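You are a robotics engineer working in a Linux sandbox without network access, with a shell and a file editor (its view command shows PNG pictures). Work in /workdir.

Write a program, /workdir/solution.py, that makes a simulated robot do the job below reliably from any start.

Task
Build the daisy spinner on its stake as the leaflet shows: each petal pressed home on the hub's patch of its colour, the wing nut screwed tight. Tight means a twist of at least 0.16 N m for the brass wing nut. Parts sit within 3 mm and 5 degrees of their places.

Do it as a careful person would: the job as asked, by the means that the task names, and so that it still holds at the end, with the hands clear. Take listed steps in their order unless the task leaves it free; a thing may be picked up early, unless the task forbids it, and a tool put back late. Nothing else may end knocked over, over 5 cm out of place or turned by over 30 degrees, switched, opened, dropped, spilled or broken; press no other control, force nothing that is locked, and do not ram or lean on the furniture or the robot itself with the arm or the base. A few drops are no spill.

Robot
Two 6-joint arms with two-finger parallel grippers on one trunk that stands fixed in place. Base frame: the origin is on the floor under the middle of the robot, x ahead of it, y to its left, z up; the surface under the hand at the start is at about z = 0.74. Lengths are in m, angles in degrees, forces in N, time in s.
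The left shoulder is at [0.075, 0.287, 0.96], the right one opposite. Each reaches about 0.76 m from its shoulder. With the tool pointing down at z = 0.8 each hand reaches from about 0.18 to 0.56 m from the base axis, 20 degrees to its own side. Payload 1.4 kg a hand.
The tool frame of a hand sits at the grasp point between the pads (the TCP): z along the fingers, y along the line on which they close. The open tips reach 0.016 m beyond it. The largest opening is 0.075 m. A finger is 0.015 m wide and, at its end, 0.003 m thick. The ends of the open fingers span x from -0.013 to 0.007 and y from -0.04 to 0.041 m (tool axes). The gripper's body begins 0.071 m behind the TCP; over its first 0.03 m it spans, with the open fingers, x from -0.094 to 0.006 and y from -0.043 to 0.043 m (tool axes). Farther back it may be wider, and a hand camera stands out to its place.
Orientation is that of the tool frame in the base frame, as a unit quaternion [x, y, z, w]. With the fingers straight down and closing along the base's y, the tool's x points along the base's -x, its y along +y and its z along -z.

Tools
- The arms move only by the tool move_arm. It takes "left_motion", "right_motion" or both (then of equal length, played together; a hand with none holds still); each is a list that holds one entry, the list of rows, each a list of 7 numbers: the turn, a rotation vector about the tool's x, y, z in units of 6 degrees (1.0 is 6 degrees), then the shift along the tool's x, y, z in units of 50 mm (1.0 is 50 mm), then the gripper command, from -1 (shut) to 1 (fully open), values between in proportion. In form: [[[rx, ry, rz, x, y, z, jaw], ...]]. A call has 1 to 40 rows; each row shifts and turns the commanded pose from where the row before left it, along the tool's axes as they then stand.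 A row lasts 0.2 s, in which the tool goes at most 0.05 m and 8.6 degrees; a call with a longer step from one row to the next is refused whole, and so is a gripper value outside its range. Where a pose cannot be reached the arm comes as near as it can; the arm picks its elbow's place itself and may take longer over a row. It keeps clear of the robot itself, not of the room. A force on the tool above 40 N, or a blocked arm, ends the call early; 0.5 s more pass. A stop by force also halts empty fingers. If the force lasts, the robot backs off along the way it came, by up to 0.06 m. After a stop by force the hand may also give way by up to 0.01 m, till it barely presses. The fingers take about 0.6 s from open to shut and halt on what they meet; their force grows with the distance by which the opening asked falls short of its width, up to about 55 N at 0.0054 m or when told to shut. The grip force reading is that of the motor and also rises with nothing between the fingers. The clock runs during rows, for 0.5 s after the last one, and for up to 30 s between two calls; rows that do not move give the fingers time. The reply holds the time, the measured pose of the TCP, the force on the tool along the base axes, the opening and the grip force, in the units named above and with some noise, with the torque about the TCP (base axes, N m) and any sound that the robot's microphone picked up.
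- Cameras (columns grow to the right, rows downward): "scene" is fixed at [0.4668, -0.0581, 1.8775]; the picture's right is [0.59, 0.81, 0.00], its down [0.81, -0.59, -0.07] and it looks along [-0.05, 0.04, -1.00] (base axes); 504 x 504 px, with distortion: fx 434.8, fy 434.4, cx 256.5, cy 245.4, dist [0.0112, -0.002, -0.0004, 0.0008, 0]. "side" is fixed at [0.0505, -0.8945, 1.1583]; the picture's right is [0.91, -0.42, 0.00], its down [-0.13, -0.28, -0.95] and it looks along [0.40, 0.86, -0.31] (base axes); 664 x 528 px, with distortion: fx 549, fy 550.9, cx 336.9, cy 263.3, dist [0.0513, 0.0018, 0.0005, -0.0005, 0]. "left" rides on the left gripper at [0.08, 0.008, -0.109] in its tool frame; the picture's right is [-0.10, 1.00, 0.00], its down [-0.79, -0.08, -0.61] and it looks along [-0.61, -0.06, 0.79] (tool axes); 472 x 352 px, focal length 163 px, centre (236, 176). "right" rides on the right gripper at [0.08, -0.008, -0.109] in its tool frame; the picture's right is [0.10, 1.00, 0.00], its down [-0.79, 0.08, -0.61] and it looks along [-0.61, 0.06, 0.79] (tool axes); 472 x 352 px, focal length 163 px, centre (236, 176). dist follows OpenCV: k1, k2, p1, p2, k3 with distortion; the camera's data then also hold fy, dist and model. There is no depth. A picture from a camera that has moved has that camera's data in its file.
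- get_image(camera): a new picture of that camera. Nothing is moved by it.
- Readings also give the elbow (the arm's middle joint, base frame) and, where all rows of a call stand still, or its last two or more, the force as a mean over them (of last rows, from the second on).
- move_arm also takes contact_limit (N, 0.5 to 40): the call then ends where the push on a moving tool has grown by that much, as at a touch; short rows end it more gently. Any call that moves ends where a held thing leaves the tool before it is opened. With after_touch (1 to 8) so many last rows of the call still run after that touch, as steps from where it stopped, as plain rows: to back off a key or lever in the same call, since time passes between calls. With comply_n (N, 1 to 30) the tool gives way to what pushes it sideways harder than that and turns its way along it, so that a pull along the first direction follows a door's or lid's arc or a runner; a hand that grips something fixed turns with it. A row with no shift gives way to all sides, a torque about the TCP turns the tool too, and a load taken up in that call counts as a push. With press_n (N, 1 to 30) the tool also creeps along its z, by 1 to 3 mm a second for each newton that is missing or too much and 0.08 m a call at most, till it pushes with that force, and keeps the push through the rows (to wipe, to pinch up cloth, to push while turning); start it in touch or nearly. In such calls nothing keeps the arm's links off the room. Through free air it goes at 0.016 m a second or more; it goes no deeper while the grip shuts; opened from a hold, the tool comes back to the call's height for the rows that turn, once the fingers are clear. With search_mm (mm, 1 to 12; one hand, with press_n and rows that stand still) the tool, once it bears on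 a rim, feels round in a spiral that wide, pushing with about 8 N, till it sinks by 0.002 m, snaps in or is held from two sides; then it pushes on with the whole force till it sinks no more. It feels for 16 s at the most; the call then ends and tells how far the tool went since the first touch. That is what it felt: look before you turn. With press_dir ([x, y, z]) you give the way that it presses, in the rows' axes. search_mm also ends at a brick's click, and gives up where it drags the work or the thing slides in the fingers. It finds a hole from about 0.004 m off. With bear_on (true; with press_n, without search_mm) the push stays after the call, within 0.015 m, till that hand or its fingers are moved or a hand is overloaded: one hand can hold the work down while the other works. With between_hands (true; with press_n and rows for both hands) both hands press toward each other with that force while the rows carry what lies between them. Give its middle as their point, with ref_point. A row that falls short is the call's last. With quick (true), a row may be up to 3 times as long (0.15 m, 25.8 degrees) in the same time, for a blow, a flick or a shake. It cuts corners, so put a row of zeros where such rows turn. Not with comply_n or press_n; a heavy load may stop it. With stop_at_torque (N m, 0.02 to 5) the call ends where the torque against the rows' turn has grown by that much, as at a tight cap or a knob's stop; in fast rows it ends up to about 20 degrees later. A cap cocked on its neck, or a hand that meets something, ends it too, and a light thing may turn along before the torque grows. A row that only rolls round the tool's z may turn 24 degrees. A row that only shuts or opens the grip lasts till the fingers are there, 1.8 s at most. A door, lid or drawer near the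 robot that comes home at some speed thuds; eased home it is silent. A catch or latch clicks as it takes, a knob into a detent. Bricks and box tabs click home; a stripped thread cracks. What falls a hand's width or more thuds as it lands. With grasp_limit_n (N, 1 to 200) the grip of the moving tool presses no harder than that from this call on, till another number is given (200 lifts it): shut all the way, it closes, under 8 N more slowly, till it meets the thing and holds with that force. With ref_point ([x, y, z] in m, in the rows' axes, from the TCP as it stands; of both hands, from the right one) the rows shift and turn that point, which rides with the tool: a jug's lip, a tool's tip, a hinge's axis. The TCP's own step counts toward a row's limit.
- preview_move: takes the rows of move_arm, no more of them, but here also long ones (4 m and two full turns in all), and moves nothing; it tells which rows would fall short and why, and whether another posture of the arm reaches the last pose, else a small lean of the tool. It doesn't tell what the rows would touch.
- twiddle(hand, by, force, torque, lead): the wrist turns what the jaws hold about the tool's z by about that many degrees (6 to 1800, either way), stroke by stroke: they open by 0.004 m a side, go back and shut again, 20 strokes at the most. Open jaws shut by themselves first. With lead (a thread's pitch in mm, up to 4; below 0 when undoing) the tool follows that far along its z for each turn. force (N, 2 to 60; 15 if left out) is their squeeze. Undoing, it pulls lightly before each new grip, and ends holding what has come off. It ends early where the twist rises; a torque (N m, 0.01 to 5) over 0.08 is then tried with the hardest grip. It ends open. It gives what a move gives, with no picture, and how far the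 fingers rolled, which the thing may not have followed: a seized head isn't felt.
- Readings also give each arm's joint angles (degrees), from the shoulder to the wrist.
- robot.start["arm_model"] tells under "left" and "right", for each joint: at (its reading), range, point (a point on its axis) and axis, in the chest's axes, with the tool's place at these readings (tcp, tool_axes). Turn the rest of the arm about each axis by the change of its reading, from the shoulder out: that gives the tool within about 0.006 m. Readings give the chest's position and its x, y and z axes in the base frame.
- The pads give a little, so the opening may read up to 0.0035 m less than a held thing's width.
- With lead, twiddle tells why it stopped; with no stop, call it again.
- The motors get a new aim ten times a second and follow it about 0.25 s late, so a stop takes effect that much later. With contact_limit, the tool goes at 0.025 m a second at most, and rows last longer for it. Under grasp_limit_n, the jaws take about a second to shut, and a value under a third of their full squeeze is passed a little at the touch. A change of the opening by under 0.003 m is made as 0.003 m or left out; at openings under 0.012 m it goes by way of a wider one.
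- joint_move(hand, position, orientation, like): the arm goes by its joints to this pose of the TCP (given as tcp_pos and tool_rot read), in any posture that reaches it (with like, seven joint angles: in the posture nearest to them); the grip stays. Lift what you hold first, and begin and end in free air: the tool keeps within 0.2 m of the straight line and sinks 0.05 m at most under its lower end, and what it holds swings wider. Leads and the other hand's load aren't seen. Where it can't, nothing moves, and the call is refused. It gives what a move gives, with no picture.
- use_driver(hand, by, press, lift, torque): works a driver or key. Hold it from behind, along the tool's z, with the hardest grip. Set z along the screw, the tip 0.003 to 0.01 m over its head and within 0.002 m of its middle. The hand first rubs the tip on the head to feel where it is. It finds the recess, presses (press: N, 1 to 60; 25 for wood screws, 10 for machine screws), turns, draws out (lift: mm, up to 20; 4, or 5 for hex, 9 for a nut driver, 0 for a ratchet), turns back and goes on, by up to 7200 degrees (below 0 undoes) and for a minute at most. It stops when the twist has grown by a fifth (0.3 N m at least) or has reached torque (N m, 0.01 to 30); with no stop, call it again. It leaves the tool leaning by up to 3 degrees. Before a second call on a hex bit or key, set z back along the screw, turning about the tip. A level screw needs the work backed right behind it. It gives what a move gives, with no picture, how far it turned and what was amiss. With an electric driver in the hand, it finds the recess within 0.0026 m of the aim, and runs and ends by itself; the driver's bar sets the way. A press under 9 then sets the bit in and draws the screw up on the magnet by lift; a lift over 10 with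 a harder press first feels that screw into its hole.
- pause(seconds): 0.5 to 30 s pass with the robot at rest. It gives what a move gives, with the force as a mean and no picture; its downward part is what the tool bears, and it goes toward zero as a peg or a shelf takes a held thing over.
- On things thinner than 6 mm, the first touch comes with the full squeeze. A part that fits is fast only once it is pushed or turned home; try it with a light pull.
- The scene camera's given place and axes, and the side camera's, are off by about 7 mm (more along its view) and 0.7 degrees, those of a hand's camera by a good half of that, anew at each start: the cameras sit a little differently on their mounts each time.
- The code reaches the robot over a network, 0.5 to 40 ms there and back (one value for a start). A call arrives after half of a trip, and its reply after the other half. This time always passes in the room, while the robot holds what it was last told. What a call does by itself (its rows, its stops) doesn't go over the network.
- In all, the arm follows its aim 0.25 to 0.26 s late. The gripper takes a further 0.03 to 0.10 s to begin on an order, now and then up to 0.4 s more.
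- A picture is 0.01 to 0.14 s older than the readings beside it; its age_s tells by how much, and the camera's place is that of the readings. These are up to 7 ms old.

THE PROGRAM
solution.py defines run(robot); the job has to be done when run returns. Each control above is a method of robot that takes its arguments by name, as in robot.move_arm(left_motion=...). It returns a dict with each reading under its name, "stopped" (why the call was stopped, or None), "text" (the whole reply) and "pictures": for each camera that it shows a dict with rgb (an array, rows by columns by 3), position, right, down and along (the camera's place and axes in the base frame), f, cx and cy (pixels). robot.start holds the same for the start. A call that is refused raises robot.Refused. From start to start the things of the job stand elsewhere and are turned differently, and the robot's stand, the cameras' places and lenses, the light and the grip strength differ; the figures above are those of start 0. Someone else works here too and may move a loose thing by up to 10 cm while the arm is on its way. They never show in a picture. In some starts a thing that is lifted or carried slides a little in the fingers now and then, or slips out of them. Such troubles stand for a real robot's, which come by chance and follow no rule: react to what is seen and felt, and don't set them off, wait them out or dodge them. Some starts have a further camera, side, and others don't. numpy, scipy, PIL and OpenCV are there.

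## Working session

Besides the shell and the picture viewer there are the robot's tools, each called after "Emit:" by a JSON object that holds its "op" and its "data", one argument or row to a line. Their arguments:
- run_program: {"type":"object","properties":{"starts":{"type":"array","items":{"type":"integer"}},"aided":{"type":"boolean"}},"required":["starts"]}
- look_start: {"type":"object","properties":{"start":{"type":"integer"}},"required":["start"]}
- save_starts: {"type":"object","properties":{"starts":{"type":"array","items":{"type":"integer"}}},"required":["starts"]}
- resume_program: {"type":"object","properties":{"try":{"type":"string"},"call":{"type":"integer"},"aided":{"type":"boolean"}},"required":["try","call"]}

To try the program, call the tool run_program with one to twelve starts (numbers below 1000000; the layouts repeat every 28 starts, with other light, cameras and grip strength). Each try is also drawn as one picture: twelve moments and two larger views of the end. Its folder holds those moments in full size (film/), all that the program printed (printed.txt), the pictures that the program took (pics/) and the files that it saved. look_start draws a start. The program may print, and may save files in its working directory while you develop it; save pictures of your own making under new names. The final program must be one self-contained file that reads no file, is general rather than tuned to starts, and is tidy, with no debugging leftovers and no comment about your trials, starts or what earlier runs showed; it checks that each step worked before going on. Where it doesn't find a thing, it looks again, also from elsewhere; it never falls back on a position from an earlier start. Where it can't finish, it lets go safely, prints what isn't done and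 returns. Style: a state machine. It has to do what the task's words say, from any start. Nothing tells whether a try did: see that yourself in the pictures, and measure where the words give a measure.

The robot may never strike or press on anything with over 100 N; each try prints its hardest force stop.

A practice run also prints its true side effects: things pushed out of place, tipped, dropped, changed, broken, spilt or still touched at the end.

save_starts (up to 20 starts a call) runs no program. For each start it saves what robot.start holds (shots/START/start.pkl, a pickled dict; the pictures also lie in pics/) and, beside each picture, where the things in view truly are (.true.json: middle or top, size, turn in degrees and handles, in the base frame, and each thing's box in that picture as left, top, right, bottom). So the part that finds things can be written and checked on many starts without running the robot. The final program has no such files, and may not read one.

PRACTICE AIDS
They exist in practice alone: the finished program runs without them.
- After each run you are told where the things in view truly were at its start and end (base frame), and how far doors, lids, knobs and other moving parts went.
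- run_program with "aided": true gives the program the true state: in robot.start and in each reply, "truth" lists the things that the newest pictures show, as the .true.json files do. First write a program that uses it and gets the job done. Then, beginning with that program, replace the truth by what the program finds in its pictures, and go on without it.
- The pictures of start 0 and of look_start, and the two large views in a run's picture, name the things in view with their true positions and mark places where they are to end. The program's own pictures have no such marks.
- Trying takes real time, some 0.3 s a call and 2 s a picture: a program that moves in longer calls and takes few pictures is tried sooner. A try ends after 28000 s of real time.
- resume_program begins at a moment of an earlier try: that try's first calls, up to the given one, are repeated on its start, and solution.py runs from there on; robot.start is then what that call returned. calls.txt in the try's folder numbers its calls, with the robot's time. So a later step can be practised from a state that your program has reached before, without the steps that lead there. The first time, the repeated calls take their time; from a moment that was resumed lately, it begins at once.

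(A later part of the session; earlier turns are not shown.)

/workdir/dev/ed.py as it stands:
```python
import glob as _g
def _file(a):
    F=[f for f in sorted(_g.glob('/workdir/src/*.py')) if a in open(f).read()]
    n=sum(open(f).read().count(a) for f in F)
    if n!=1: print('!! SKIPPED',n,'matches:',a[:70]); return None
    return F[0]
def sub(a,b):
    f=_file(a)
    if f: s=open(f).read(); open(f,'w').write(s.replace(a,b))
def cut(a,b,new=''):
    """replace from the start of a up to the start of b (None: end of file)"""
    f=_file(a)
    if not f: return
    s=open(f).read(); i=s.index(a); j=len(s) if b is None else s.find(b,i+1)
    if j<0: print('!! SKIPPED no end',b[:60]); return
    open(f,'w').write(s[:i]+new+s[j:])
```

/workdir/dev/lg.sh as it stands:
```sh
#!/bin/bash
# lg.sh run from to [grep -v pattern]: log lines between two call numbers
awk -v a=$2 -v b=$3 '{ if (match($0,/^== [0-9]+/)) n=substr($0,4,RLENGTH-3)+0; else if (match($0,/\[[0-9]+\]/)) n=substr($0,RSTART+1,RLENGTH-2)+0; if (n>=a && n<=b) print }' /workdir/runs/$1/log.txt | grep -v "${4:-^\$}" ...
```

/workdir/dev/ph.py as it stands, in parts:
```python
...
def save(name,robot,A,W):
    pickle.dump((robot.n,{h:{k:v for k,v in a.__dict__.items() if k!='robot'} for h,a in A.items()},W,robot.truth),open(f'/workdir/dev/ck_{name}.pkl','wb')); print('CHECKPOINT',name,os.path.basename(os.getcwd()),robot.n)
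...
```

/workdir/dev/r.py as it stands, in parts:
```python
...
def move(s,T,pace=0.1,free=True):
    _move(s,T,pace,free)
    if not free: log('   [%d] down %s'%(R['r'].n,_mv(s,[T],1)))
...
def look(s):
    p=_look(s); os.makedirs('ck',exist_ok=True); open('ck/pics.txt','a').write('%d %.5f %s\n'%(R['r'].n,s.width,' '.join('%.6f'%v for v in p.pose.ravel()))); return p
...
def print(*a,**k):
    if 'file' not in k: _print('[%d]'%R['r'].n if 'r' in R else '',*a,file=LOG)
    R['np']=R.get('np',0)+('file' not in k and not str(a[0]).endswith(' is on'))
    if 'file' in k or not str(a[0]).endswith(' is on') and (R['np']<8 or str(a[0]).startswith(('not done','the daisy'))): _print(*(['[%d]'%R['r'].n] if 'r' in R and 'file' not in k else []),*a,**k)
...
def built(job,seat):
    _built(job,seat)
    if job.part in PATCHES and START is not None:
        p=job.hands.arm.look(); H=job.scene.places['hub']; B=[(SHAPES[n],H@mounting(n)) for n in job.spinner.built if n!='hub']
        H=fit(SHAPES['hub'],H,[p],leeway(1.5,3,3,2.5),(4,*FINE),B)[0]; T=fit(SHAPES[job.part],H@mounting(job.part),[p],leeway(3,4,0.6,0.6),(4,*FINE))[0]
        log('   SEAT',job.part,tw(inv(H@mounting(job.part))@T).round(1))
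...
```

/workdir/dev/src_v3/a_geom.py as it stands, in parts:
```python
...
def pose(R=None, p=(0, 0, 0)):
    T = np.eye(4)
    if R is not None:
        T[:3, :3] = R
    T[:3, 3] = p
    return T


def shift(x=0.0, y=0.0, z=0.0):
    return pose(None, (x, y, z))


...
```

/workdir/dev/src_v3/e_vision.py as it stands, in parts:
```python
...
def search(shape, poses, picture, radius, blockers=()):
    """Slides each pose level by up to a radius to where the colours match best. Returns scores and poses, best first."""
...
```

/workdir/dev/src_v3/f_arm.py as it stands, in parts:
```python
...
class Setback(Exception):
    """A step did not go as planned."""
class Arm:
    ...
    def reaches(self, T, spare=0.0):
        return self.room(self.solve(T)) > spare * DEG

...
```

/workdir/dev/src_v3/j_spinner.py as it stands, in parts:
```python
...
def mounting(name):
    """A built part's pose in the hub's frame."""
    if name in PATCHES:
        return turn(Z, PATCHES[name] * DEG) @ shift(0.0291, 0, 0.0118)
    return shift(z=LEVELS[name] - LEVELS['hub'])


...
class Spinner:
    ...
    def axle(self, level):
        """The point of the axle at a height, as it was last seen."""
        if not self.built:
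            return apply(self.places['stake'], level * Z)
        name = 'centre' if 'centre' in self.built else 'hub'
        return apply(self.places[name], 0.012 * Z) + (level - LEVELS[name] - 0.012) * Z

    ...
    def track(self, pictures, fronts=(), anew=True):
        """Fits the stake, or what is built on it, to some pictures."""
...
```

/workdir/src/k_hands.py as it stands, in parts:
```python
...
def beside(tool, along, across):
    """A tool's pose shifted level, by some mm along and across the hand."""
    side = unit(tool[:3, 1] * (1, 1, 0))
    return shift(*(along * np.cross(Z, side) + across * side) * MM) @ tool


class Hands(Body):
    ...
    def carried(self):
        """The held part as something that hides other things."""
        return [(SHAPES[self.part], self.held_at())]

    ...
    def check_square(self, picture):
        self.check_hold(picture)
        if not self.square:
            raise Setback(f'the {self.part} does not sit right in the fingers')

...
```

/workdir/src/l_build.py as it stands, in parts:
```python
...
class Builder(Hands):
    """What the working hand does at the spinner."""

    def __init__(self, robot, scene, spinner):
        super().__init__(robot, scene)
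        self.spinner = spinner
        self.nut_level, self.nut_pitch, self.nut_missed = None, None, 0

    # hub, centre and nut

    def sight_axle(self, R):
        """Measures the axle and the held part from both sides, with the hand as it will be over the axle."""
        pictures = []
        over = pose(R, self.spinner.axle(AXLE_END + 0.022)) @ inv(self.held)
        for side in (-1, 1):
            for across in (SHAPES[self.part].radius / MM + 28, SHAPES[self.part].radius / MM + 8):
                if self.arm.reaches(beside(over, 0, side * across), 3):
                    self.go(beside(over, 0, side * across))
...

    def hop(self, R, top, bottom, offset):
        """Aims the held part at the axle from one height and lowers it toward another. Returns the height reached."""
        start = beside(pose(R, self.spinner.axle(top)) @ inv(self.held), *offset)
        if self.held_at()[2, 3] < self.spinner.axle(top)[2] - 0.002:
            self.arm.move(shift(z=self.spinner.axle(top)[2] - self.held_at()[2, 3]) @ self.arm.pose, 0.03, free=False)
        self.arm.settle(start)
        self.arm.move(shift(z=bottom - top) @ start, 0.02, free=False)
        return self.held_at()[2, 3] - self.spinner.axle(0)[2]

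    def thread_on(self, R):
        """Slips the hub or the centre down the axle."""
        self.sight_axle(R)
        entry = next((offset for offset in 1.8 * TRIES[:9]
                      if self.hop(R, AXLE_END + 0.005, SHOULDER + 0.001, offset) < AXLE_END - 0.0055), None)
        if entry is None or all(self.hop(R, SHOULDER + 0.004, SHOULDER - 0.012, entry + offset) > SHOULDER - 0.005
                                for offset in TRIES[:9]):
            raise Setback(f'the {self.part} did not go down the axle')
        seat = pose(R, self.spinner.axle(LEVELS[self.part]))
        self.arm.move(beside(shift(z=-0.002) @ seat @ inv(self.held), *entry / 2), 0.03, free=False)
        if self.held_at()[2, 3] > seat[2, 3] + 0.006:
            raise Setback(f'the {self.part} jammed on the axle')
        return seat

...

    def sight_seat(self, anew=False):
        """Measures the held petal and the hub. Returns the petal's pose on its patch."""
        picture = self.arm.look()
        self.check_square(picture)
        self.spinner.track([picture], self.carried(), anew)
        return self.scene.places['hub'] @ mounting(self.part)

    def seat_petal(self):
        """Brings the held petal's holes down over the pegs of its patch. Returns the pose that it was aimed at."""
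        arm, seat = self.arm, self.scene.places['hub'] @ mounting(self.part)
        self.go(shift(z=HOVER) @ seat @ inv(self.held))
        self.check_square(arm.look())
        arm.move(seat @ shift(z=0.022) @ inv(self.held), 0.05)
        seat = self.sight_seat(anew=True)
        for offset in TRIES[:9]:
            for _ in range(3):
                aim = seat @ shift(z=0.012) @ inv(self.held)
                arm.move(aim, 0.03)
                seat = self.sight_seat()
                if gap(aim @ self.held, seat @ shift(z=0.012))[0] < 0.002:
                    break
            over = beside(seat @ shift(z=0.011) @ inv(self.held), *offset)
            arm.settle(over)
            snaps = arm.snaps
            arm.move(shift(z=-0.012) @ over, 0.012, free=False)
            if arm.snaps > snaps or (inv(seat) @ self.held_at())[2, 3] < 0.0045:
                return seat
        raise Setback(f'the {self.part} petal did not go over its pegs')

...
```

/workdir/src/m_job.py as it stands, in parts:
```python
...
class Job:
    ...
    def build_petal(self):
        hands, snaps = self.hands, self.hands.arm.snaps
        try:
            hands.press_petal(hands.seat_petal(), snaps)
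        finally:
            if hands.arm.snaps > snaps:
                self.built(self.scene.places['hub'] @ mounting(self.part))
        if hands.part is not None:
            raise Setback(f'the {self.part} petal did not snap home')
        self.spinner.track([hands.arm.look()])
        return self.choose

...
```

```bash
cd /workdir; cat dev/sh.py dev/pic.py | head -60; dev/lg.sh 044_start14 738 751 update; dev/lg.sh 044_start15 360 371 update;  dev/lg.sh 044_start2 283 293 update; dev/lg.sh 044_start1 324 334 update
```

```text
exec(open('/workdir/dev/h.py').read()); exec(open('/workdir/dev/pic.py').read())
a=sys.argv; show(a[1],eval('['+a[2]+']'),int(a[3]) if len(a)>3 else 3,float(a[4]) if len(a)>4 else 1,eval(a[5]) if len(a)>5 else None)
"""pictures of a run by call number"""
def pic_files(run):
    calls=[l.split() for l in open(f'/workdir/runs/{run}/calls.txt') if l[0].isdigit()]
    ns=[int(c[0]) for c in calls if c[3]=='get_image']
    fs=sorted((f for f in glob.glob(f'/workdir/runs/{run}/pics/*.png') if not f.split('/')[-1].startswith('000')),key=lambda f:int(f.split('/')[-1].split('_')[0]))
    return dict(zip(ns,fs))
def show(run,calls,cols=3,sc=1,box=None):
    F=pic_files(run); ims=[]
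    for n in calls:
        im=np.array(Image.open(F[n]).convert('RGB')); im=im[box[1]:box[3],box[0]:box[2]] if box else im
        im=cv2.resize(im,None,fx=sc,fy=sc,interpolation=cv2.INTER_CUBIC); cv2.putText(im,str(n),(4,16),0,0.5,(255,255,0),1); ims.append(im)
    tile(ims,min(cols,len(ims)))
def last_ck(run,call):
    n=max(k for k in (int(f[:-4]) for f in os.listdir(f'/workdir/runs/{run}/ck') if f.endswith('pkl')) if k<=call); return load_ck(run,n)[0]
def replay(run,call,job=None,width=None):
    """the Picture of a call, posed as the program would have it (without the turret's play)"""
    f=pic_files(run)[call]; d=from_file(f)
    if 'scene' in f: return Picture(d,camera_pose(d))
    job=job or last_ck(run,call); arm=[a for a in job.hands.arms if a.side in f.split('/')[-1]][0]
    meta=f'/workdir/runs/{run}/ck/pics.txt'; M={int(l.split()[0]):np.array(l.split()[1:],float) for l in open(meta)} if os.path.exists(meta) else {}
    if call in M: width,P=M[call][0],M[call][1:].reshape(4,4)
    else: P=arm.true_pose(inverse(arm.side,camera_pose(d)@inv(MOUNTS[arm.side])),0)@arm.mount
    p=Picture(d,P,[(hand_shape_seen(arm.width if width is None else width),inv(arm.mount))],arm.table_colour); p.tool=P@inv(arm.mount); return p
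 [738] sight yellow [-116.4 0.6 -14.2 388. 316.7 741.8] -> [-116.5 0.6 -13.8 388.1 316.8 741.5] 
 [739] down miss [-0.5 -0.6 0.1] F[-1. 1. 4.]
 [740] sight yellow [-116.5 0.6 -13.8 388.1 316.8 741.5] -> [-116.6 0.7 -12.8 388.1 316. 741.5] 
 [741] grip 0 200 -> None w13.3
 [743] check_hold -> 0.8218 chg [0.2 -2.8 0.3 1.5 -0.2 -0.5] plan [0.2 -2.8 0.3 1.5 -0.2 0.9] w13.3
== 743 t975 cpu88 carry yellow left
 [743] best_put left G(p-39 [-1. 0. 5.] o28) False -> ([-177. 1.6 1. 532.5 47.1 787.8],None) 
== 743 t975 cpu89 build_petal yellow left
 [746] check_hold -> 0.8087 chg [0.1 0.4 -0.2 -0.4 0.2 -0.1] plan [0.3 -2.4 0.1 1.1 -0. 0.8] w13.1
 [748] check_hold -> 0.8331 chg [-0.1 0.1 0.1 -0. -0.1 0.1] plan [0.2 -2.3 0.1 1. -0.1 0.9] w13.1
 [748] track ((.,[-177.2 1.7 0.8 532. 46. 810.3])) True -> 0.3006 [53.7 0. -0.9 544.4 31.3 778.6]
 [748] sight_seat -> [173.7 0.8 0.5 515.3 34.6 790. ] rel [0.1 1. 9.1 -15.6 -12.9 20.2]
 [750] check_hold -> 0.7972 chg [-0.2 0. -0.1 -0. 0.1 0.1] plan [-0. -2.3 0.1 1. -0.1 1. ] w13.1
[750] build_petal: the hub was not seen where it should be
== 750 t984 cpu90 recover yellow left
== 751 t985 cpu90 carry yellow aside left
 [751] best_put left G(p-38 [-0. 0. 5.] o28) True -> ([-120. 0. 0. 393.5 313.4 744.5],[-120. 0. -13. 393.5 313.4 741.6]) 
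 [360] sight yellow [-178.2 0.6 -13.5 559.6 366.8 740.2] -> [-178.2 0.8 -12.7 558.5 366.6 741. ] 
 [361] down miss [0.2 -1. 0.1] F[-0. 1. 2.]
 [362] sight yellow [-178.2 0.8 -12.7 558.5 366.6 741. ] -> [-178. 1. -13.2 557.8 366.7 741.4] 
 [363] grip 0 200 -> None w13.3
 [365] check_hold -> 0.8303 chg [1.2 -1.8 -0.6 0.8 0.4 -0.7] plan [1.2 -1.8 -0.6 1.7 0.4 0.9] w13.3
== 365 t490 cpu47 carry yellow left
 [365] best_put left G(p-38 [-1. -0. 5.] o28) False -> ([173.5 1.7 0.1 544.5 -4.9 788.5],None) 
== 365 t490 cpu47 build_petal yellow left
 [368] check_hold -> 0.7771 chg [-0.1 0.2 0.1 -0.3 -0.1 -0. ] plan [1.1 -1.6 -0.5 1.4 0.3 0.8] w13.3
 [370] check_hold -> 0.772 chg [-0.2 -0. 0. -0.2 -0.1 0. ] plan [0.9 -1.6 -0.5 1.2 0.3 0.8] w13.3
[370] build_petal: the hub was not seen where it should be
== 370 t496 cpu48 recover yellow left
 [283] down miss [-1.1 -0.7 -0.7] F[0. 0. 1.]
 [284] sight yellow [150.2 0.5 -12.7 338. -96.4 741.6] -> [150.3 0.6 -12.7 338. -96.2 741.9] 
 [285] grip 0 200 -> None w13.6
 [287] check_hold -> 0.6874 chg [1.1 -4.7 -0.7 0.6 0.3 0.1] plan [1.1 -4.7 -0.7 0.1 0.3 1.1] w13.6
== 287 t407 cpu36 carry yellow right
 [287] best_put right G(p-41 [1. -0. 5.] o28) False -> ([-177.6 1.6 0.5 441.3 10.7 788.4],None) 
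== 287 t407 cpu36 build_petal yellow right
 [290] check_hold -> 0.729 chg [0.4 0.1 -0. 0.2 0.2 0.1] plan [1.4 -4.6 -0.7 0.3 0.5 1.2] w13.6
 [292] check_hold -> 0.7462 chg [0.1 0.1 0. 0. -0. 0.1] plan [1.6 -4.5 -0.7 0.4 0.5 1.4] w13.6
[292] build_petal: the hub was not seen where it should be
== 292 t410 cpu36 recover yellow right
== 293 t412 cpu36 carry yellow aside right
 [293] best_put right G(p-40 [0. -0. 5.] o28) True -> ([-120. 0. 0. 287.5 275.4 744.5],[-120. 0. -13. 287.5 275.4 741.6]) 
 [324] down miss [0.5 0.3 0.6] F[1. -0. 0.]
 [325] sight yellow [62.2 1.9 -12.2 304.9 139. 743.2] -> [62.1 2. -12. 305.2 139.3 743.8] 
 [326] grip 0 200 -> None w13.3
 [328] check_hold -> 0.8655 chg [-0.2 0.1 -0.1 0.4 -0.1 -0.5] plan [-0.2 0.1 -0.1 0.4 -0.1 0.9] w13.3
== 328 t483 cpu49 carry yellow left
 [328] best_put left G(p-36 [0. 0. 5.] o28) False -> ([-174.2 0.6 -0.3 440.3 48.9 788.6],None) 
== 328 t483 cpu49 build_petal yellow left
 [331] check_hold -> 0.779 chg [-0.5 0.3 0. -0.2 0. -0.1] plan [-0.7 0.3 -0.1 0.1 -0.1 0.8] w13.3
 [333] check_hold -> 0.7873 chg [-0.1 0. -0. -0. 0. 0.1] plan [-0.8 0.4 -0.2 0.1 -0.1 0.8] w13.3
[333] build_petal: the hub was not seen where it should be
== 333 t489 cpu49 recover yellow left
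== 334 t491 cpu49 carry yellow aside left
 [334] best_put left G(p-36 [0. -0. 5.] o28) True -> ([180. 0. 0. 348. 211. 744.5],[180. 0. -13. 348. 211. 741.6]) 
```

```bash
cd /workdir; python3 dev/sh.py 044_start14 746,748,750 3 1; cp view/a.png view/b.png; python3 dev/sh.py 044_start1 331,333 2 1; python3 -c "
from PIL import Image
a=Image.open('view/b.png');b=Image.open('view/a.png');c=Image.new('RGB',(a.width,a.height+b.height));c.paste(a,(0,0));c.paste(b,(0,a.height));c.save('view/a.png')"
```

```text
(no output)
```

View /workdir/view/a.png

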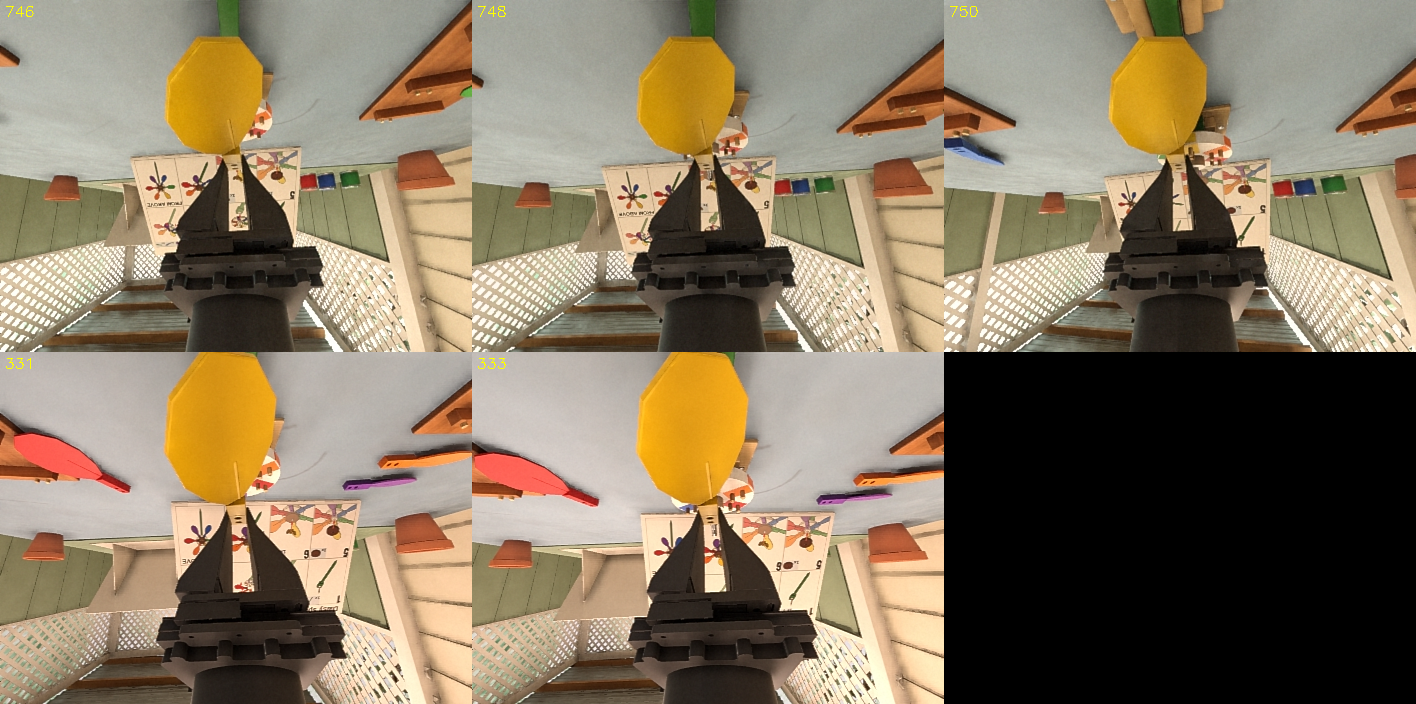

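```bash
cd /workdir; python3 - <<'EOF'
import re,glob
rows=[]
for f in sorted(glob.glob('runs/044_*/log.txt')):
    L=open(f).read().split('\n'); pitch=None; seq=[]
    for i,l in enumerate(L):
        m=re.search(r'best_put \w+ G\(p(-?\d+)',l)
        if m: pitch=int(m[1]); seq=[]
        m=re.search(r'track .*-> ([\d.]+) ',l)
        if m: sc=float(m[1])
        m=re.search(r'sight_seat.*rel \[(.*)\]',l)
        if m: seq.append((sc,[float(x) for x in m[1].split()]))
        if 'Expected' in l: rows.append((pitch,f.split('/')[1][9:],l.split(']')[0][1:],len(seq),seq[0][0],seq[-2][0],seq[-1][0],seq[-1][1]))
rows.sort()
import numpy as np
for lo,hi in ((-60,-30),(-30,-18),(-18,-5),(-5,30)):
    R=[r for r in rows if lo<=r[0]<hi]
    if not R: continue
    a=np.array([r[7] for r in R]); print(lo,hi,len(R),'looks',np.mean([r[3] for r in R]).round(1),'scores',np.array([r[4:7] for r in R]).mean(0).round(2),np.array([r[4:7] for r in R]).min(0).round(2),'\n mean',a.mean(0).round(1),'sd',a.std(0).round(1),'max',abs(a).max(0))
for r in rows:
    if r[0]<-30: print(r)
EOF
sed -n 245,256p src/e_vision.py
```

```text
-60 -30 66 looks 4.1 scores [0.68 0.66 0.6 ] [0.32 0.5  0.5 ] 
 mean [-0.4  1.4  0.1 -1.1 -0.1  1.5] sd [0.3 0.4 1.1 0.3 0.2 0.7] max [1.1 2.4 2.9 1.9 0.6 2.3]
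-30 -18 53 looks 3.9 scores [0.75 0.7  0.67] [0.69 0.6  0.53] 
 mean [-0.   1.4  0.1 -0.8 -0.1  1.5] sd [0.3 0.6 1.2 0.2 0.3 0.9] max [0.9 3.1 3.4 1.2 0.6 2.8]
-18 -5 38 looks 4.2 scores [0.76 0.76 0.73] [0.66 0.65 0.59] 
 mean [ 0.1  1.8 -0.4 -0.4 -0.   1.1] sd [0.5 2.4 1.  0.7 0.2 0.9] max [ 1.4 13.6  2.2  2.8  0.5  3.2]
-5 30 28 looks 3.9 scores [0.79 0.79 0.78] [0.74 0.72 0.66] 
 mean [ 0.3  0.6  0.2 -0.1  0.   1.1] sd [0.5 5.1 1.3 1.4 0.2 1.5] max [ 1.4 25.8  3.4  6.8  0.7  7.4]
(-41, '6', '1141', 4, 0.7101, 0.698, 0.5412, [-0.6, 1.2, -1.4, -1.8, -0.1, 1.5])
(-39, '10', '1788', 3, 0.746, 0.7458, 0.6335, [-0.3, 1.1, -0.9, -1.2, 0.0, 1.3])
(-39, '15', '798', 3, 0.6775, 0.6219, 0.5605, [-0.6, 0.8, 0.6, -0.7, -0.2, 1.8])
(-39, '24', '378', 3, 0.7282, 0.7474, 0.6196, [-1.0, 1.8, -0.5, -0.5, 0.3, -1.1])
(-38, '1', '1773', 7, 0.3187, 0.496, 0.5097, [-0.7, 1.4, 1.4, -0.8, -0.5, 2.1])
(-38, '1', '544', 4, 0.629, 0.65, 0.6029, [-0.9, 1.8, 0.9, -1.1, -0.1, 1.8])
(-38, '1', '888', 4, 0.5797, 0.591, 0.6648, [-0.5, 1.1, -1.0, -0.7, -0.3, 1.6])
(-38, '10', '1010', 7, 0.7295, 0.7522, 0.676, [-0.4, 1.7, 0.8, -1.1, -0.2, 1.9])
(-38, '10', '1332', 3, 0.7615, 0.7872, 0.6915, [-0.6, 1.3, 0.4, -1.2, -0.5, 1.4])
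(-38, '12', '1112', 5, 0.7659, 0.6774, 0.636, [-0.1, 1.0, -1.1, -0.7, 0.2, 1.3])
(-38, '12', '266', 4, 0.7116, 0.6373, 0.5458, [-0.4, 2.0, 0.5, -1.2, -0.3, 1.5])
(-38, '12', '698', 4, 0.7178, 0.629, 0.5244, [-0.4, 1.7, 1.3, -1.1, 0.1, 1.6])
(-38, '14', '505', 3, 0.6433, 0.6505, 0.5179, [-0.5, 2.0, 0.4, -0.7, -0.2, 1.8])
(-38, '14', '567', 7, 0.7013, 0.6238, 0.5422, [-0.3, 2.4, -0.1, -0.5, -0.3, 1.8])
(-38, '14', '961', 4, 0.7248, 0.6118, 0.4986, [-0.6, 0.9, 1.5, -0.5, -0.3, 1.7])
(-38, '15', '315', 3, 0.6528, 0.598, 0.5289, [-0.9, 1.2, 1.0, -1.0, -0.4, 1.8])
(-38, '15', '660', 3, 0.6488, 0.6179, 0.5621, [-0.6, 1.4, 0.9, -0.8, -0.4, 1.8])
(-38, '15', '709', 4, 0.6587, 0.6255, 0.5644, [-0.2, 2.2, 1.3, -1.1, -0.2, 2.0])
(-38, '2', '1146', 3, 0.6952, 0.6404, 0.5727, [-0.1, 1.6, -2.9, -1.5, -0.2, 1.9])
(-38, '2', '1186', 3, 0.6653, 0.6694, 0.5886, [-0.8, 0.9, -0.3, -0.7, 0.2, 1.5])
(-38, '2', '577', 8, 0.7035, 0.6077, 0.5802, [-1.1, 2.0, 2.3, -1.4, 0.1, 1.3])
(-38, '2', '623', 5, 0.604, 0.6597, 0.6259, [-0.5, 1.4, 0.2, -1.1, -0.5, 1.2])
(-38, '2', '706', 3, 0.6851, 0.6671, 0.6192, [-0.5, 1.1, 1.1, -1.3, 0.1, 1.5])
(-38, '2', '832', 7, 0.6583, 0.6504, 0.6225, [-0.8, 1.6, -1.3, -1.1, 0.2, 2.0])
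(-38, '24', '283', 5, 0.7184, 0.6875, 0.6606, [-0.9, 0.9, -0.5, -0.8, 0.2, 0.3])
(-38, '3', '318', 3, 0.7447, 0.6931, 0.6552, [0.2, 1.1, -0.8, -1.4, -0.3, 1.5])
(-38, '3', '512', 7, 0.7564, 0.7082, 0.6408, [-0.5, 1.2, 0.3, -1.0, -0.3, 1.6])
(-38, '3', '813', 3, 0.7394, 0.7072, 0.6414, [-0.1, 2.1, -1.9, -1.4, 0.1, 1.6])
(-38, '3', '952', 7, 0.7539, 0.6998, 0.6463, [-0.4, 1.8, 0.8, -1.1, -0.1, 1.6])
(-38, '6', '1177', 3, 0.6804, 0.6649, 0.5911, [-0.3, 1.5, 0.1, -0.4, 0.1, 2.0])
(-38, '6', '369', 3, 0.6295, 0.5656, 0.5385, [-0.4, 1.4, 0.0, -0.7, -0.2, 2.1])
(-38, '6', '650', 3, 0.7137, 0.6525, 0.5912, [-0.6, 1.1, 0.6, -0.9, -0.2, 1.6])
(-38, '6', '776', 3, 0.6612, 0.7008, 0.6225, [-0.8, 2.0, -0.1, -1.3, -0.5, 1.0])
(-37, '1', '1006', 6, 0.7416, 0.7169, 0.6992, [-0.6, 1.1, -0.2, -1.4, -0.0, 1.4])
(-37, '1', '1403', 3, 0.6595, 0.6755, 0.5598, [-0.2, 1.4, -0.9, -1.7, 0.1, 1.4])
(-37, '1', '1446', 4, 0.5125, 0.6244, 0.6222, [-0.1, 1.2, 1.6, -0.8, -0.1, 1.6])
(-37, '1', '1858', 4, 0.6102, 0.5879, 0.538, [-0.3, 1.4, -0.5, -1.5, -0.2, 1.4])
(-37, '10', '487', 3, 0.6728, 0.6331, 0.5669, [-0.4, 1.6, 1.3, -1.0, -0.4, 1.5])
(-37, '10', '782', 3, 0.66, 0.6433, 0.5514, [-0.3, 0.4, 1.0, -1.3, 0.2, 1.4])
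(-37, '12', '423', 3, 0.7125, 0.7002, 0.6587, [-0.2, 0.8, -0.6, -1.3, 0.2, 1.7])
(-37, '12', '590', 3, 0.7126, 0.6591, 0.6364, [-0.3, 1.0, -0.7, -1.2, -0.3, 1.6])
(-37, '12', '779', 3, 0.713, 0.6581, 0.5607, [-0.3, 1.8, -0.4, -1.2, -0.2, 1.7])
(-37, '14', '422', 8, 0.6465, 0.6305, 0.5642, [-0.1, 1.8, 2.5, -1.2, 0.0, 1.8])
(-37, '20', '705', 3, 0.6717, 0.6377, 0.6064, [-0.6, 1.2, -0.3, -1.4, 0.3, 1.5])
(-37, '20', '751', 4, 0.628, 0.575, 0.5439, [-0.3, 1.9, -1.4, -1.3, 0.6, 2.3])
(-37, '24', '783', 3, 0.6801, 0.6778, 0.6661, [-0.7, 0.8, 1.8, -0.3, -0.1, -0.8])
(-37, '3', '1003', 5, 0.7721, 0.7386, 0.7075, [0.2, 0.8, -1.1, -1.1, 0.3, 1.3])
(-37, '3', '191', 8, 0.7477, 0.7003, 0.6453, [-0.3, 1.9, -1.8, -0.9, 0.1, 1.8])
(-37, '6', '1055', 3, 0.7204, 0.7422, 0.6809, [-0.2, 1.2, 0.2, -1.0, -0.3, 1.4])
(-37, '6', '289', 4, 0.6385, 0.638, 0.5747, [0.1, 1.6, -0.7, -1.1, 0.1, 1.7])
(-36, '1', '380', 4, 0.6916, 0.6411, 0.5899, [-0.2, 1.4, 2.1, -0.8, 0.0, 1.9])
(-36, '10', '1270', 3, 0.7042, 0.6769, 0.6308, [-0.3, 1.4, -0.7, -1.5, 0.1, 1.4])
(-36, '10', '1689', 4, 0.7051, 0.6497, 0.5794, [-0.5, 1.6, -1.5, -1.3, 0.1, 1.7])
(-36, '10', '945', 3, 0.6955, 0.6739, 0.5986, [-0.6, 1.4, -0.3, -1.9, -0.2, 1.2])
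(-36, '14', '657', 8, 0.7175, 0.6792, 0.5666, [-0.4, 1.0, 0.6, -1.1, -0.2, 1.5])
(-36, '14', '916', 3, 0.679, 0.6395, 0.5384, [-0.4, 1.9, 2.1, -0.9, -0.3, 1.8])
(-36, '15', '498', 3, 0.6407, 0.6216, 0.565, [-0.1, 0.4, -0.3, -1.1, 0.2, 1.9])
(-36, '15', '617', 4, 0.6347, 0.6687, 0.5709, [0.1, 2.2, 0.6, -0.2, -0.4, 2.0])
(-36, '15', '876', 3, 0.6641, 0.6388, 0.5884, [-0.5, 0.9, -0.8, -1.1, -0.1, 1.7])
(-36, '20', '1223', 3, 0.6614, 0.6302, 0.6164, [-0.4, 1.2, 1.8, -1.4, 0.1, 1.6])
(-36, '6', '891', 3, 0.7269, 0.7615, 0.7117, [-0.2, 1.3, 0.2, -1.0, 0.2, 1.3])
(-35, '1', '1291', 3, 0.7035, 0.6452, 0.6015, [-0.2, 1.2, -0.3, -1.4, 0.1, 1.5])
(-35, '10', '447', 4, 0.6482, 0.6799, 0.6106, [0.3, 1.7, -0.7, -1.2, 0.1, 1.7])
(-35, '10', '599', 4, 0.6657, 0.65, 0.6115, [-0.3, 1.6, -0.7, -1.2, -0.1, 1.6])
(-35, '14', '1110', 4, 0.6724, 0.6468, 0.5625, [-0.1, 0.9, -0.3, -1.3, -0.3, 1.3])
(-35, '24', '892', 3, 0.6958, 0.7786, 0.6896, [-0.7, 0.9, -0.9, -0.5, 0.2, -1.6])
def likeness(shape, T, picture, blockers=()):
    """How well a picture bears out a pose (0 to 1), and what part of the outline it could show."""
    edges = Edges(shape, T, picture, blockers, coloured=True)
    if len(edges.points) < 5:
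        return 0.0, 0.0
    shares = edges.colour_along(np.array([-2.0, -1.2, 1.5, 2.2]))
    colour = np.clip(shares[:, :2].max(1) - shares[:, 2:].min(1), 0, 1)
    offsets, weights = edges.find_contrasts(1.5)
    sharp = np.sqrt(weights) * np.exp(-0.5 * (offsets / 0.6) ** 2)
    return float(np.mean((colour + sharp) / 2)), len(edges.points) / edges.possible
```

```bash
cd /workdir; python3 - <<'EOF'
exec(open('/workdir/dev/ed.py').read())
cut("    # hub, centre and nut\n","    def hop(self",'''    def sight_spinner(self, over, distances):
        """Measures the spinner and the held part from both sides of a pose over it, at the first distance (mm) in reach."""
        pictures = []
        for side in (-1, 1):
            for across in distances:
                if self.arm.reaches(beside(over, 0, side * across), 3):
                    self.go(beside(over, 0, side * across))
                    pictures.append(self.arm.look())
                    self.check_square(pictures[-1])
                    pictures[-1].blockers.append((SHAPES[self.part], inv(self.arm.mount) @ self.held))
                    break
        if not pictures:
            raise Setback('the spinner cannot be looked at')
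        self.spinner.track(pictures)

    # hub, centre and nut

    def over_axle(self, R):
        """Brings the held part over the axle, once both have been measured."""
        over = pose(R, self.spinner.axle(AXLE_END + 0.022)) @ inv(self.held)
        self.sight_spinner(over, SHAPES[self.part].radius / MM + np.array([28, 8]))
        self.go(over)

''')
sub('''        self.sight_axle(R)
        entry''','''        self.over_axle(R)
        entry''')
sub('''        self.sight_axle(R)
        self.nut_level''','''        self.over_axle(R)
        self.nut_level''')
cut("    def sight_seat(self","        for offset in TRIES[:9]:\n            for _ in range(3)",'''    def seat(self):
        return self.scene.places['hub'] @ mounting(self.part)

    def sight_seat(self):
        """Measures the held petal and the hub. Returns the petal's pose on its patch."""
        picture = self.arm.look()
        self.check_square(picture)
        self.spinner.track([picture], self.carried(), anew=False)
        return self.seat()

    def seat_petal(self):
        """Brings the held petal's holes down over the pegs of its patch. Returns the pose that it was aimed at."""
        arm = self.arm
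        self.sight_spinner(shift(z=HOVER) @ self.seat() @ inv(self.held), (60, 40, 0))
        seat = self.seat()
        self.go(shift(z=HOVER) @ seat @ inv(self.held))
''')
sub("self.built(self.scene.places['hub'] @ mounting(self.part))","self.built(hands.seat())")
sub('''                arm.move(aim, 0.03)
                seat = self.sight_seat()''','''                arm.move(aim, 0.04)
                seat = self.sight_seat()''')
EOF
W=200 dev/lg.sh 044_start14 60 300 "update\|down miss\|settle\|check_hold" | grep -v "^== .* \(recover\|calibrate\|choose\|study\)" | head -90
```

```text
 [60] sight purple [7.7 0. -13. 498. 133. 741.6] -> [7.1 1.1 -12.2 496.7 133.3 738.7] 
 [62] sight purple [7.1 1.1 -12.2 496.7 133.3 738.7] -> [7.1 1. -12.3 496.8 133.3 738.5] 
 [64] sight purple [7.1 1. -12.3 496.8 133.3 738.5] -> [7.2 0.9 -12.6 497. 133.1 738.2] 
 [65] grip 0 200 -> None w13.5
== 67 t102 cpu10 carry purple aside left
 [67] best_put left G(p1 [2. 0. 6.] o28) True -> ([60. 0. -13. 368.5 86.6 741.6],[60. 0. -13. 368.5 86.6 741.6]) 
 [70] bare ((.,[60.3 -0.1 -13.1 368.7 86.3 792.8])) -> True 
 [73] grip 0.0218 -> None w21.5
== 82 t128 cpu11 decide nut aside right
 [82] best_take [48.7 -0.3 90. 521.6 -72.5 748.4] True -> (17.62,left,G(p-0 [-0. -3. 21.] o58),[48.7 -0. 90. 521.6 -72.5 748.4]) 
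== 82 t128 cpu15 take nut aside right
 [87] sight nut [48.7 -0.3 90. 521.6 -72.5 748.4] -> [48.4 0.5 89.3 525.9 -71.6 750.3] 
 [89] sight nut [48.4 0.5 89.3 525.9 -71.6 750.3] -> [49.6 0.1 90. 524.2 -71.7 751. ] 
 [91] sight nut [49.6 0.1 90. 524.2 -71.7 751. ] -> [50.1 -0.3 89.6 525.2 -74.4 749.6] 
 [93] sight nut [50.1 -0.3 89.6 525.2 -74.4 749.6] -> [48.2 0.9 93.2 523.8 -73.6 750.1] 
 [95] sight nut [48.2 0.9 93.2 523.8 -73.6 750.1] -> [47.6 1.1 94.1 524.2 -74. 750.2] 
 [96] grip 0 20 -> None w45.0
== 98 t153 cpu15 carry nut aside left
 [98] best_put left G(p2 [-0. -1. 22.] o58) True -> ([180. 0. 90. 405. 381. 748.4],[180. 0. 90. 405. 381. 748.4]) 
 [101] bare ((.,[179.6 0.3 86.3 406.2 382.3 798.6])) -> True 
 [104] grip 0.0537 -> None w53.8
== 111 t178 cpu20 decide orange aside left
 [111] best_take [-136.2 0. -13. 717.6 138.1 741.6] True -> (inf,None,None,None) 
 [111] best_push [-136.2 0. -13. 717.6 138.1 741.6] -> (31.42,left,.,[16.4 0. 0. 50.1 -182.6 0. ]) 
 [111] best_take [-119.8 0. -13. 699.6 152.2 741.6] True -> (inf,None,None,None) 
== 111 t178 cpu21 push orange aside left
 [114] sight orange [-136.2 0. -13. 717.6 138.1 741.6] -> [-136.4 0.8 -12.4 718.6 138.4 742.3] 
 [116] sight orange [-136.4 0.8 -12.4 718.6 138.4 742.3] -> [-136.3 0.9 -12.5 718.6 138.5 742.3] 
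== 125 t200 cpu22 decide orange aside left
 [125] best_take [-137.8 0. -13. 715. 141.3 741.6] True -> (inf,None,None,None) 
 [125] best_push [-137.8 0. -13. 715. 141.3 741.6] -> (29.64,left,.,[16.4 0. 0. 51.3 -181.3 0. ]) 
 [125] best_take [-121.5 0. -13. 697.5 155.9 741.6] True -> (inf,None,None,None) 
== 125 t200 cpu22 push orange aside left
 [128] sight orange [-137.8 0. -13. 715. 141.3 741.6] -> [-138.5 -0.5 -13.2 716.8 138.6 739.3] 
 [130] sight orange [-138.5 -0.5 -13.2 716.8 138.6 739.3] -> [-137.8 0.9 -12.8 716.2 139.4 741.2] 
== 139 t221 cpu24 decide orange aside left
 [139] best_take [-136.7 0. -13. 702.8 149.8 741.6] True -> (inf,None,None,None) 
 [139] best_push [-136.7 0. -13. 702.8 149.8 741.6] -> (18.83,left,.,[-73.7 0. 0. 372.2 686.8 0. ]) 
 [139] best_take [149.6 0. -13. 713.6 54.5 741.6] True -> (18.89,left,G(p-50 [24. 0. 7.] o28),[149.6 0. -7. 713.3 54. 741.4]) 
== 139 t221 cpu25 push orange aside left
 [142] sight orange [-136.7 0. -13. 702.8 149.8 741.6] -> [-136.6 0.6 -13. 702.6 149.8 741.9] 
 [144] sight orange [-136.6 0.6 -13. 702.6 149.8 741.9] -> [-136.4 0.8 -12.4 703.2 149.7 741. ] 
== 153 t246 cpu26 decide orange aside left
 [153] best_take [173.6 0. -13. 722.7 63.1 741.6] True -> (inf,None,None,None) 
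 [153] best_push [173.6 0. -13. 722.7 63.1 741.6] -> (26.25,left,.,[-40.9 0. 0. 110.1 438.9 0. ]) 
 [153] best_take [132.7 0. -13. 697.5 13.2 741.6] True -> (24.6,left,G(p-44 [75. 1. 4.] o60),[132.7 0. -13. 697.5 13.2 741.6]) 
== 153 t246 cpu28 push orange aside left
 [156] sight orange [173.6 0. -13. 722.7 63.1 741.6] -> [173.9 0.2 -10.9 724.1 62.8 742.2] 
 [158] sight orange [173.9 0.2 -10.9 724.1 62.8 742.2] -> [173.9 0. -10.7 723.8 62.9 742.2] 
== 167 t271 cpu29 decide orange aside left
 [167] best_take [159.8 0. -13. 707.7 22.7 741.6] True -> (inf,None,None,None) 
 [167] best_push [159.8 0. -13. 707.7 22.7 741.6] -> (inf,None,None,None) 
[167] decide: there is no way to get hold of the orange
== 173 t277 cpu30 decide orange aside left
 [173] best_take [159.9 0. -13. 707.8 22.1 741.6] True -> (inf,None,None,None) 
 [173] best_push [159.9 0. -13. 707.8 22.1 741.6] -> (inf,None,None,None) 
[173] decide: there is no way to get hold of the orange
== 179 t283 cpu31 decide orange aside left
 [179] best_take [159.9 0. -13. 708.3 22.5 741.6] True -> (inf,None,None,None) 
 [179] best_push [159.9 0. -13. 708.3 22.5 741.6] -> (inf,None,None,None) 
[179] decide: there is no way to get hold of the orange
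== 185 t290 cpu32 decide orange aside left
 [185] best_take [159.8 0. -13. 708. 22.7 741.6] True -> (inf,None,None,None) 
 [185] best_push [159.8 0. -13. 708. 22.7 741.6] -> (inf,None,None,None) 
[185] decide: there is no way to get hold of the orange
== 191 t296 cpu33 decide orange aside left
 [191] best_take [159.9 0. -13. 707.7 22.7 741.6] True -> (inf,None,None,None) 
 [191] best_push [159.9 0. -13. 707.7 22.7 741.6] -> (inf,None,None,None) 
[191] decide: there is no way to get hold of the orange
== 197 t303 cpu35 decide orange aside left
 [197] best_take [159.6 0. -13. 708.5 22.2 741.6] True -> (inf,None,None,None) 
 [197] best_push [159.6 0. -13. 708.5 22.2 741.6] -> (35.79,right,.,[40.9 0. 0. 187.7 -402.8 0. ]) 
 [197] best_take [-159.5 0. -13. 708.5 78.1 741.6] True -> (inf,None,None,None) 
== 197 t303 cpu35 push orange aside left
 [202] sight orange [159.6 0. -13. 708.5 22.2 741.6] -> [159.8 0. -20.5 707.1 21.9 741.4] 
 [204] sight orange [159.8 0. -20.5 707.1 21.9 741.4] -> [160.2 0.6 -22.3 711. 21.5 739.1] 
== 213 t331 cpu36 decide orange aside right
 [213] best_take [176.4 0. -13. 711. 60.1 741.6] True -> (inf,None,None,None) 
 [213] best_push [176.4 0. -13. 711. 60.1 741.6] -> (inf,None,None,None) 
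[213] decide: there is no way to get hold of the orange
== 219 t341 cpu37 decide orange aside right
 [219] best_take [175.1 0. -13. 711.8 59.8 741.6] True -> (inf,None,None,None) 
 [219] best_push [175.1 0. -13. 711.8 59.8 741.6] -> (inf,None,None,None) 
[219] decide: there is no way to get hold of the orange
== 225 t351 cpu38 decide orange aside right
 [225] best_take [175.3 0. -13. 711.2 59.4 741.6] True -> (inf,None,None,None) 
 [225] best_push [175.3 0. -13. 711.2 59.4 741.6] -> (inf,None,None,None) 
[225] decide: there is no way to get hold of the orange
== 231 t361 cpu40 decide orange aside right
 [231] best_take [175.2 0. -13. 711. 59.5 741.6] True -> (inf,None,None,None) 
```

```bash
cd /workdir; W=200 dev/lg.sh 044_start14 231 310 "update\|settle\|check_hold" | grep -v "^== .* \(recover\|calibrate\|choose\|study\)" | head -40; python3 dev/sh.py 044_start14 114,116,142,144,156,158 3 1
```

```text
== 231 t361 cpu40 decide orange aside right
 [231] best_take [175.2 0. -13. 711. 59.5 741.6] True -> (inf,None,None,None) 
 [231] best_push [175.2 0. -13. 711. 59.5 741.6] -> (22.84,left,.,[-16.4 0. 0. 6.9 180.6 0. ]) 
 [231] best_take [158.8 0. -13. 705.9 37.3 741.6] True -> (22.73,left,G(p-50 [24. 0. 7.] o28),[158.8 0. 0. 705.4 36.1 741.4]) 
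== 231 t361 cpu41 push orange aside right
 [236] sight orange [175.2 0. -13. 711. 59.5 741.6] -> [176.1 1.3 -23.9 713. 61.7 743.3] 
 [238] sight orange [176.1 1.3 -23.9 713. 61.7 743.3] -> [174.5 0.4 -25.3 711.8 63.6 744.7] 
 [239] down miss [-1.3 -0.2 -3.4] F[-2. -0. 1.]
== 247 t389 cpu42 decide orange aside left
 [247] best_take [150.6 0. -13. 707. 46.1 741.6] True -> (20,left,G(p-50 [24. 0. 7.] o28),[150.6 0. 0. 706.3 45. 741.4]) 
 [247] best_push [150.6 0. -13. 707. 46.1 741.6] -> (33.25,left,.,[-24.6 0. 0. 22.1 272.6 0. ]) 
 [247] best_take [126. 0. -13. 684.3 20.7 741.6] True -> (19.88,left,G(p-50 [24. 0. 7.] o28),[126. 0. -7. 683.9 20.3 741.4]) 
== 247 t389 cpu43 take orange aside left
 [250] sight orange [150.6 0. -13. 707. 46.1 741.6] -> [150.6 1.2 -12.9 708.7 45.1 743. ] 
 [252] sight orange [150.6 1.2 -12.9 708.7 45.1 743. ] -> [150.4 0.8 -12.7 709.4 44.6 742.5] 
 [253] down miss [-0.4 -0.1 0.2] F[-2. 0. 0.]
[254] take: the orange is not where it was
== 262 t407 cpu44 decide orange aside left
 [262] best_take [152.5 0. -13. 709.2 49.1 741.6] True -> (26.99,left,G(p-50 [24. 0. 7.] o28),[152.5 0. 0. 708.6 48. 741.4]) 
 [262] best_push [152.5 0. -13. 709.2 49.1 741.6] -> (33.85,left,.,[-24.6 0. 0. 22. 273. 0. ]) 
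 [262] best_take [128. 0. -13. 687.4 23. 741.6] True -> (21.43,left,G(p-50 [24. 0. 7.] o28),[128. 0. -7. 686.9 22.6 741.4]) 
== 262 t407 cpu46 take orange aside left
 [265] sight orange [152.5 0. -13. 709.2 49.1 741.6] -> [151.9 1.4 -12.9 709.2 46.4 743.9] 
 [267] sight orange [151.9 1.4 -12.9 709.2 46.4 743.9] -> [151.9 1.7 -12.6 709.4 46. 743.6] 
 [268] down miss [2.6 -2.3 6.7] F[-2. 0. 1.]
 [269] sight orange [151.9 1.7 -12.6 709.4 46. 743.6] -> [150.9 1.1 -13.2 708.7 44.5 742.1] 
[269] take: the fingers did not get down beside the orange
== 276 t422 cpu47 decide orange aside left
 [276] best_take [151.9 0. -13. 708.9 47.5 741.6] True -> (32.38,left,G(p-50 [24. 0. 7.] o28),[151.9 0. -7. 708.6 47. 741.4]) 
 [276] best_push [151.9 0. -13. 708.9 47.5 741.6] -> (34.25,left,.,[-24.6 0. 0. 22.3 273. 0. ]) 
 [276] best_take [127.4 0. -13. 686.8 21.6 741.6] True -> (23.03,left,G(p-50 [24. 0. 7.] o28),[127.4 0. -7. 686.4 21.2 741.4]) 
== 276 t422 cpu48 take orange aside left
 [279] sight orange [151.9 0. -13. 708.9 47.5 741.6] -> [152.1 1.3 -13. 708.9 47. 742.8] 
 [281] sight orange [152.1 1.3 -13. 708.9 47. 742.8] -> [152. 1.5 -13.1 708.8 46.8 743. ] 
 [282] down miss [0.1 -1.7 3.6] F[-3. 1. 1.]
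 [283] sight orange [152. 1.5 -13.1 708.8 46.8 743. ] -> [151.6 1.1 -13. 708.1 46.2 742.2] 
 [284] grip 0 200 -> None w12.7
== 286 t435 cpu49 carry orange aside left
 [286] best_put left G(p-51 [21. 1. 9.] o28) True -> ([-120. 0. -13. 501.5 449.4 741.6],[-120. 0. -13. 501.5 449.4 741.6]) 
 [289] bare ((.,[-119.9 0. -13.7 504.8 449. 795.8])) -> True 
```

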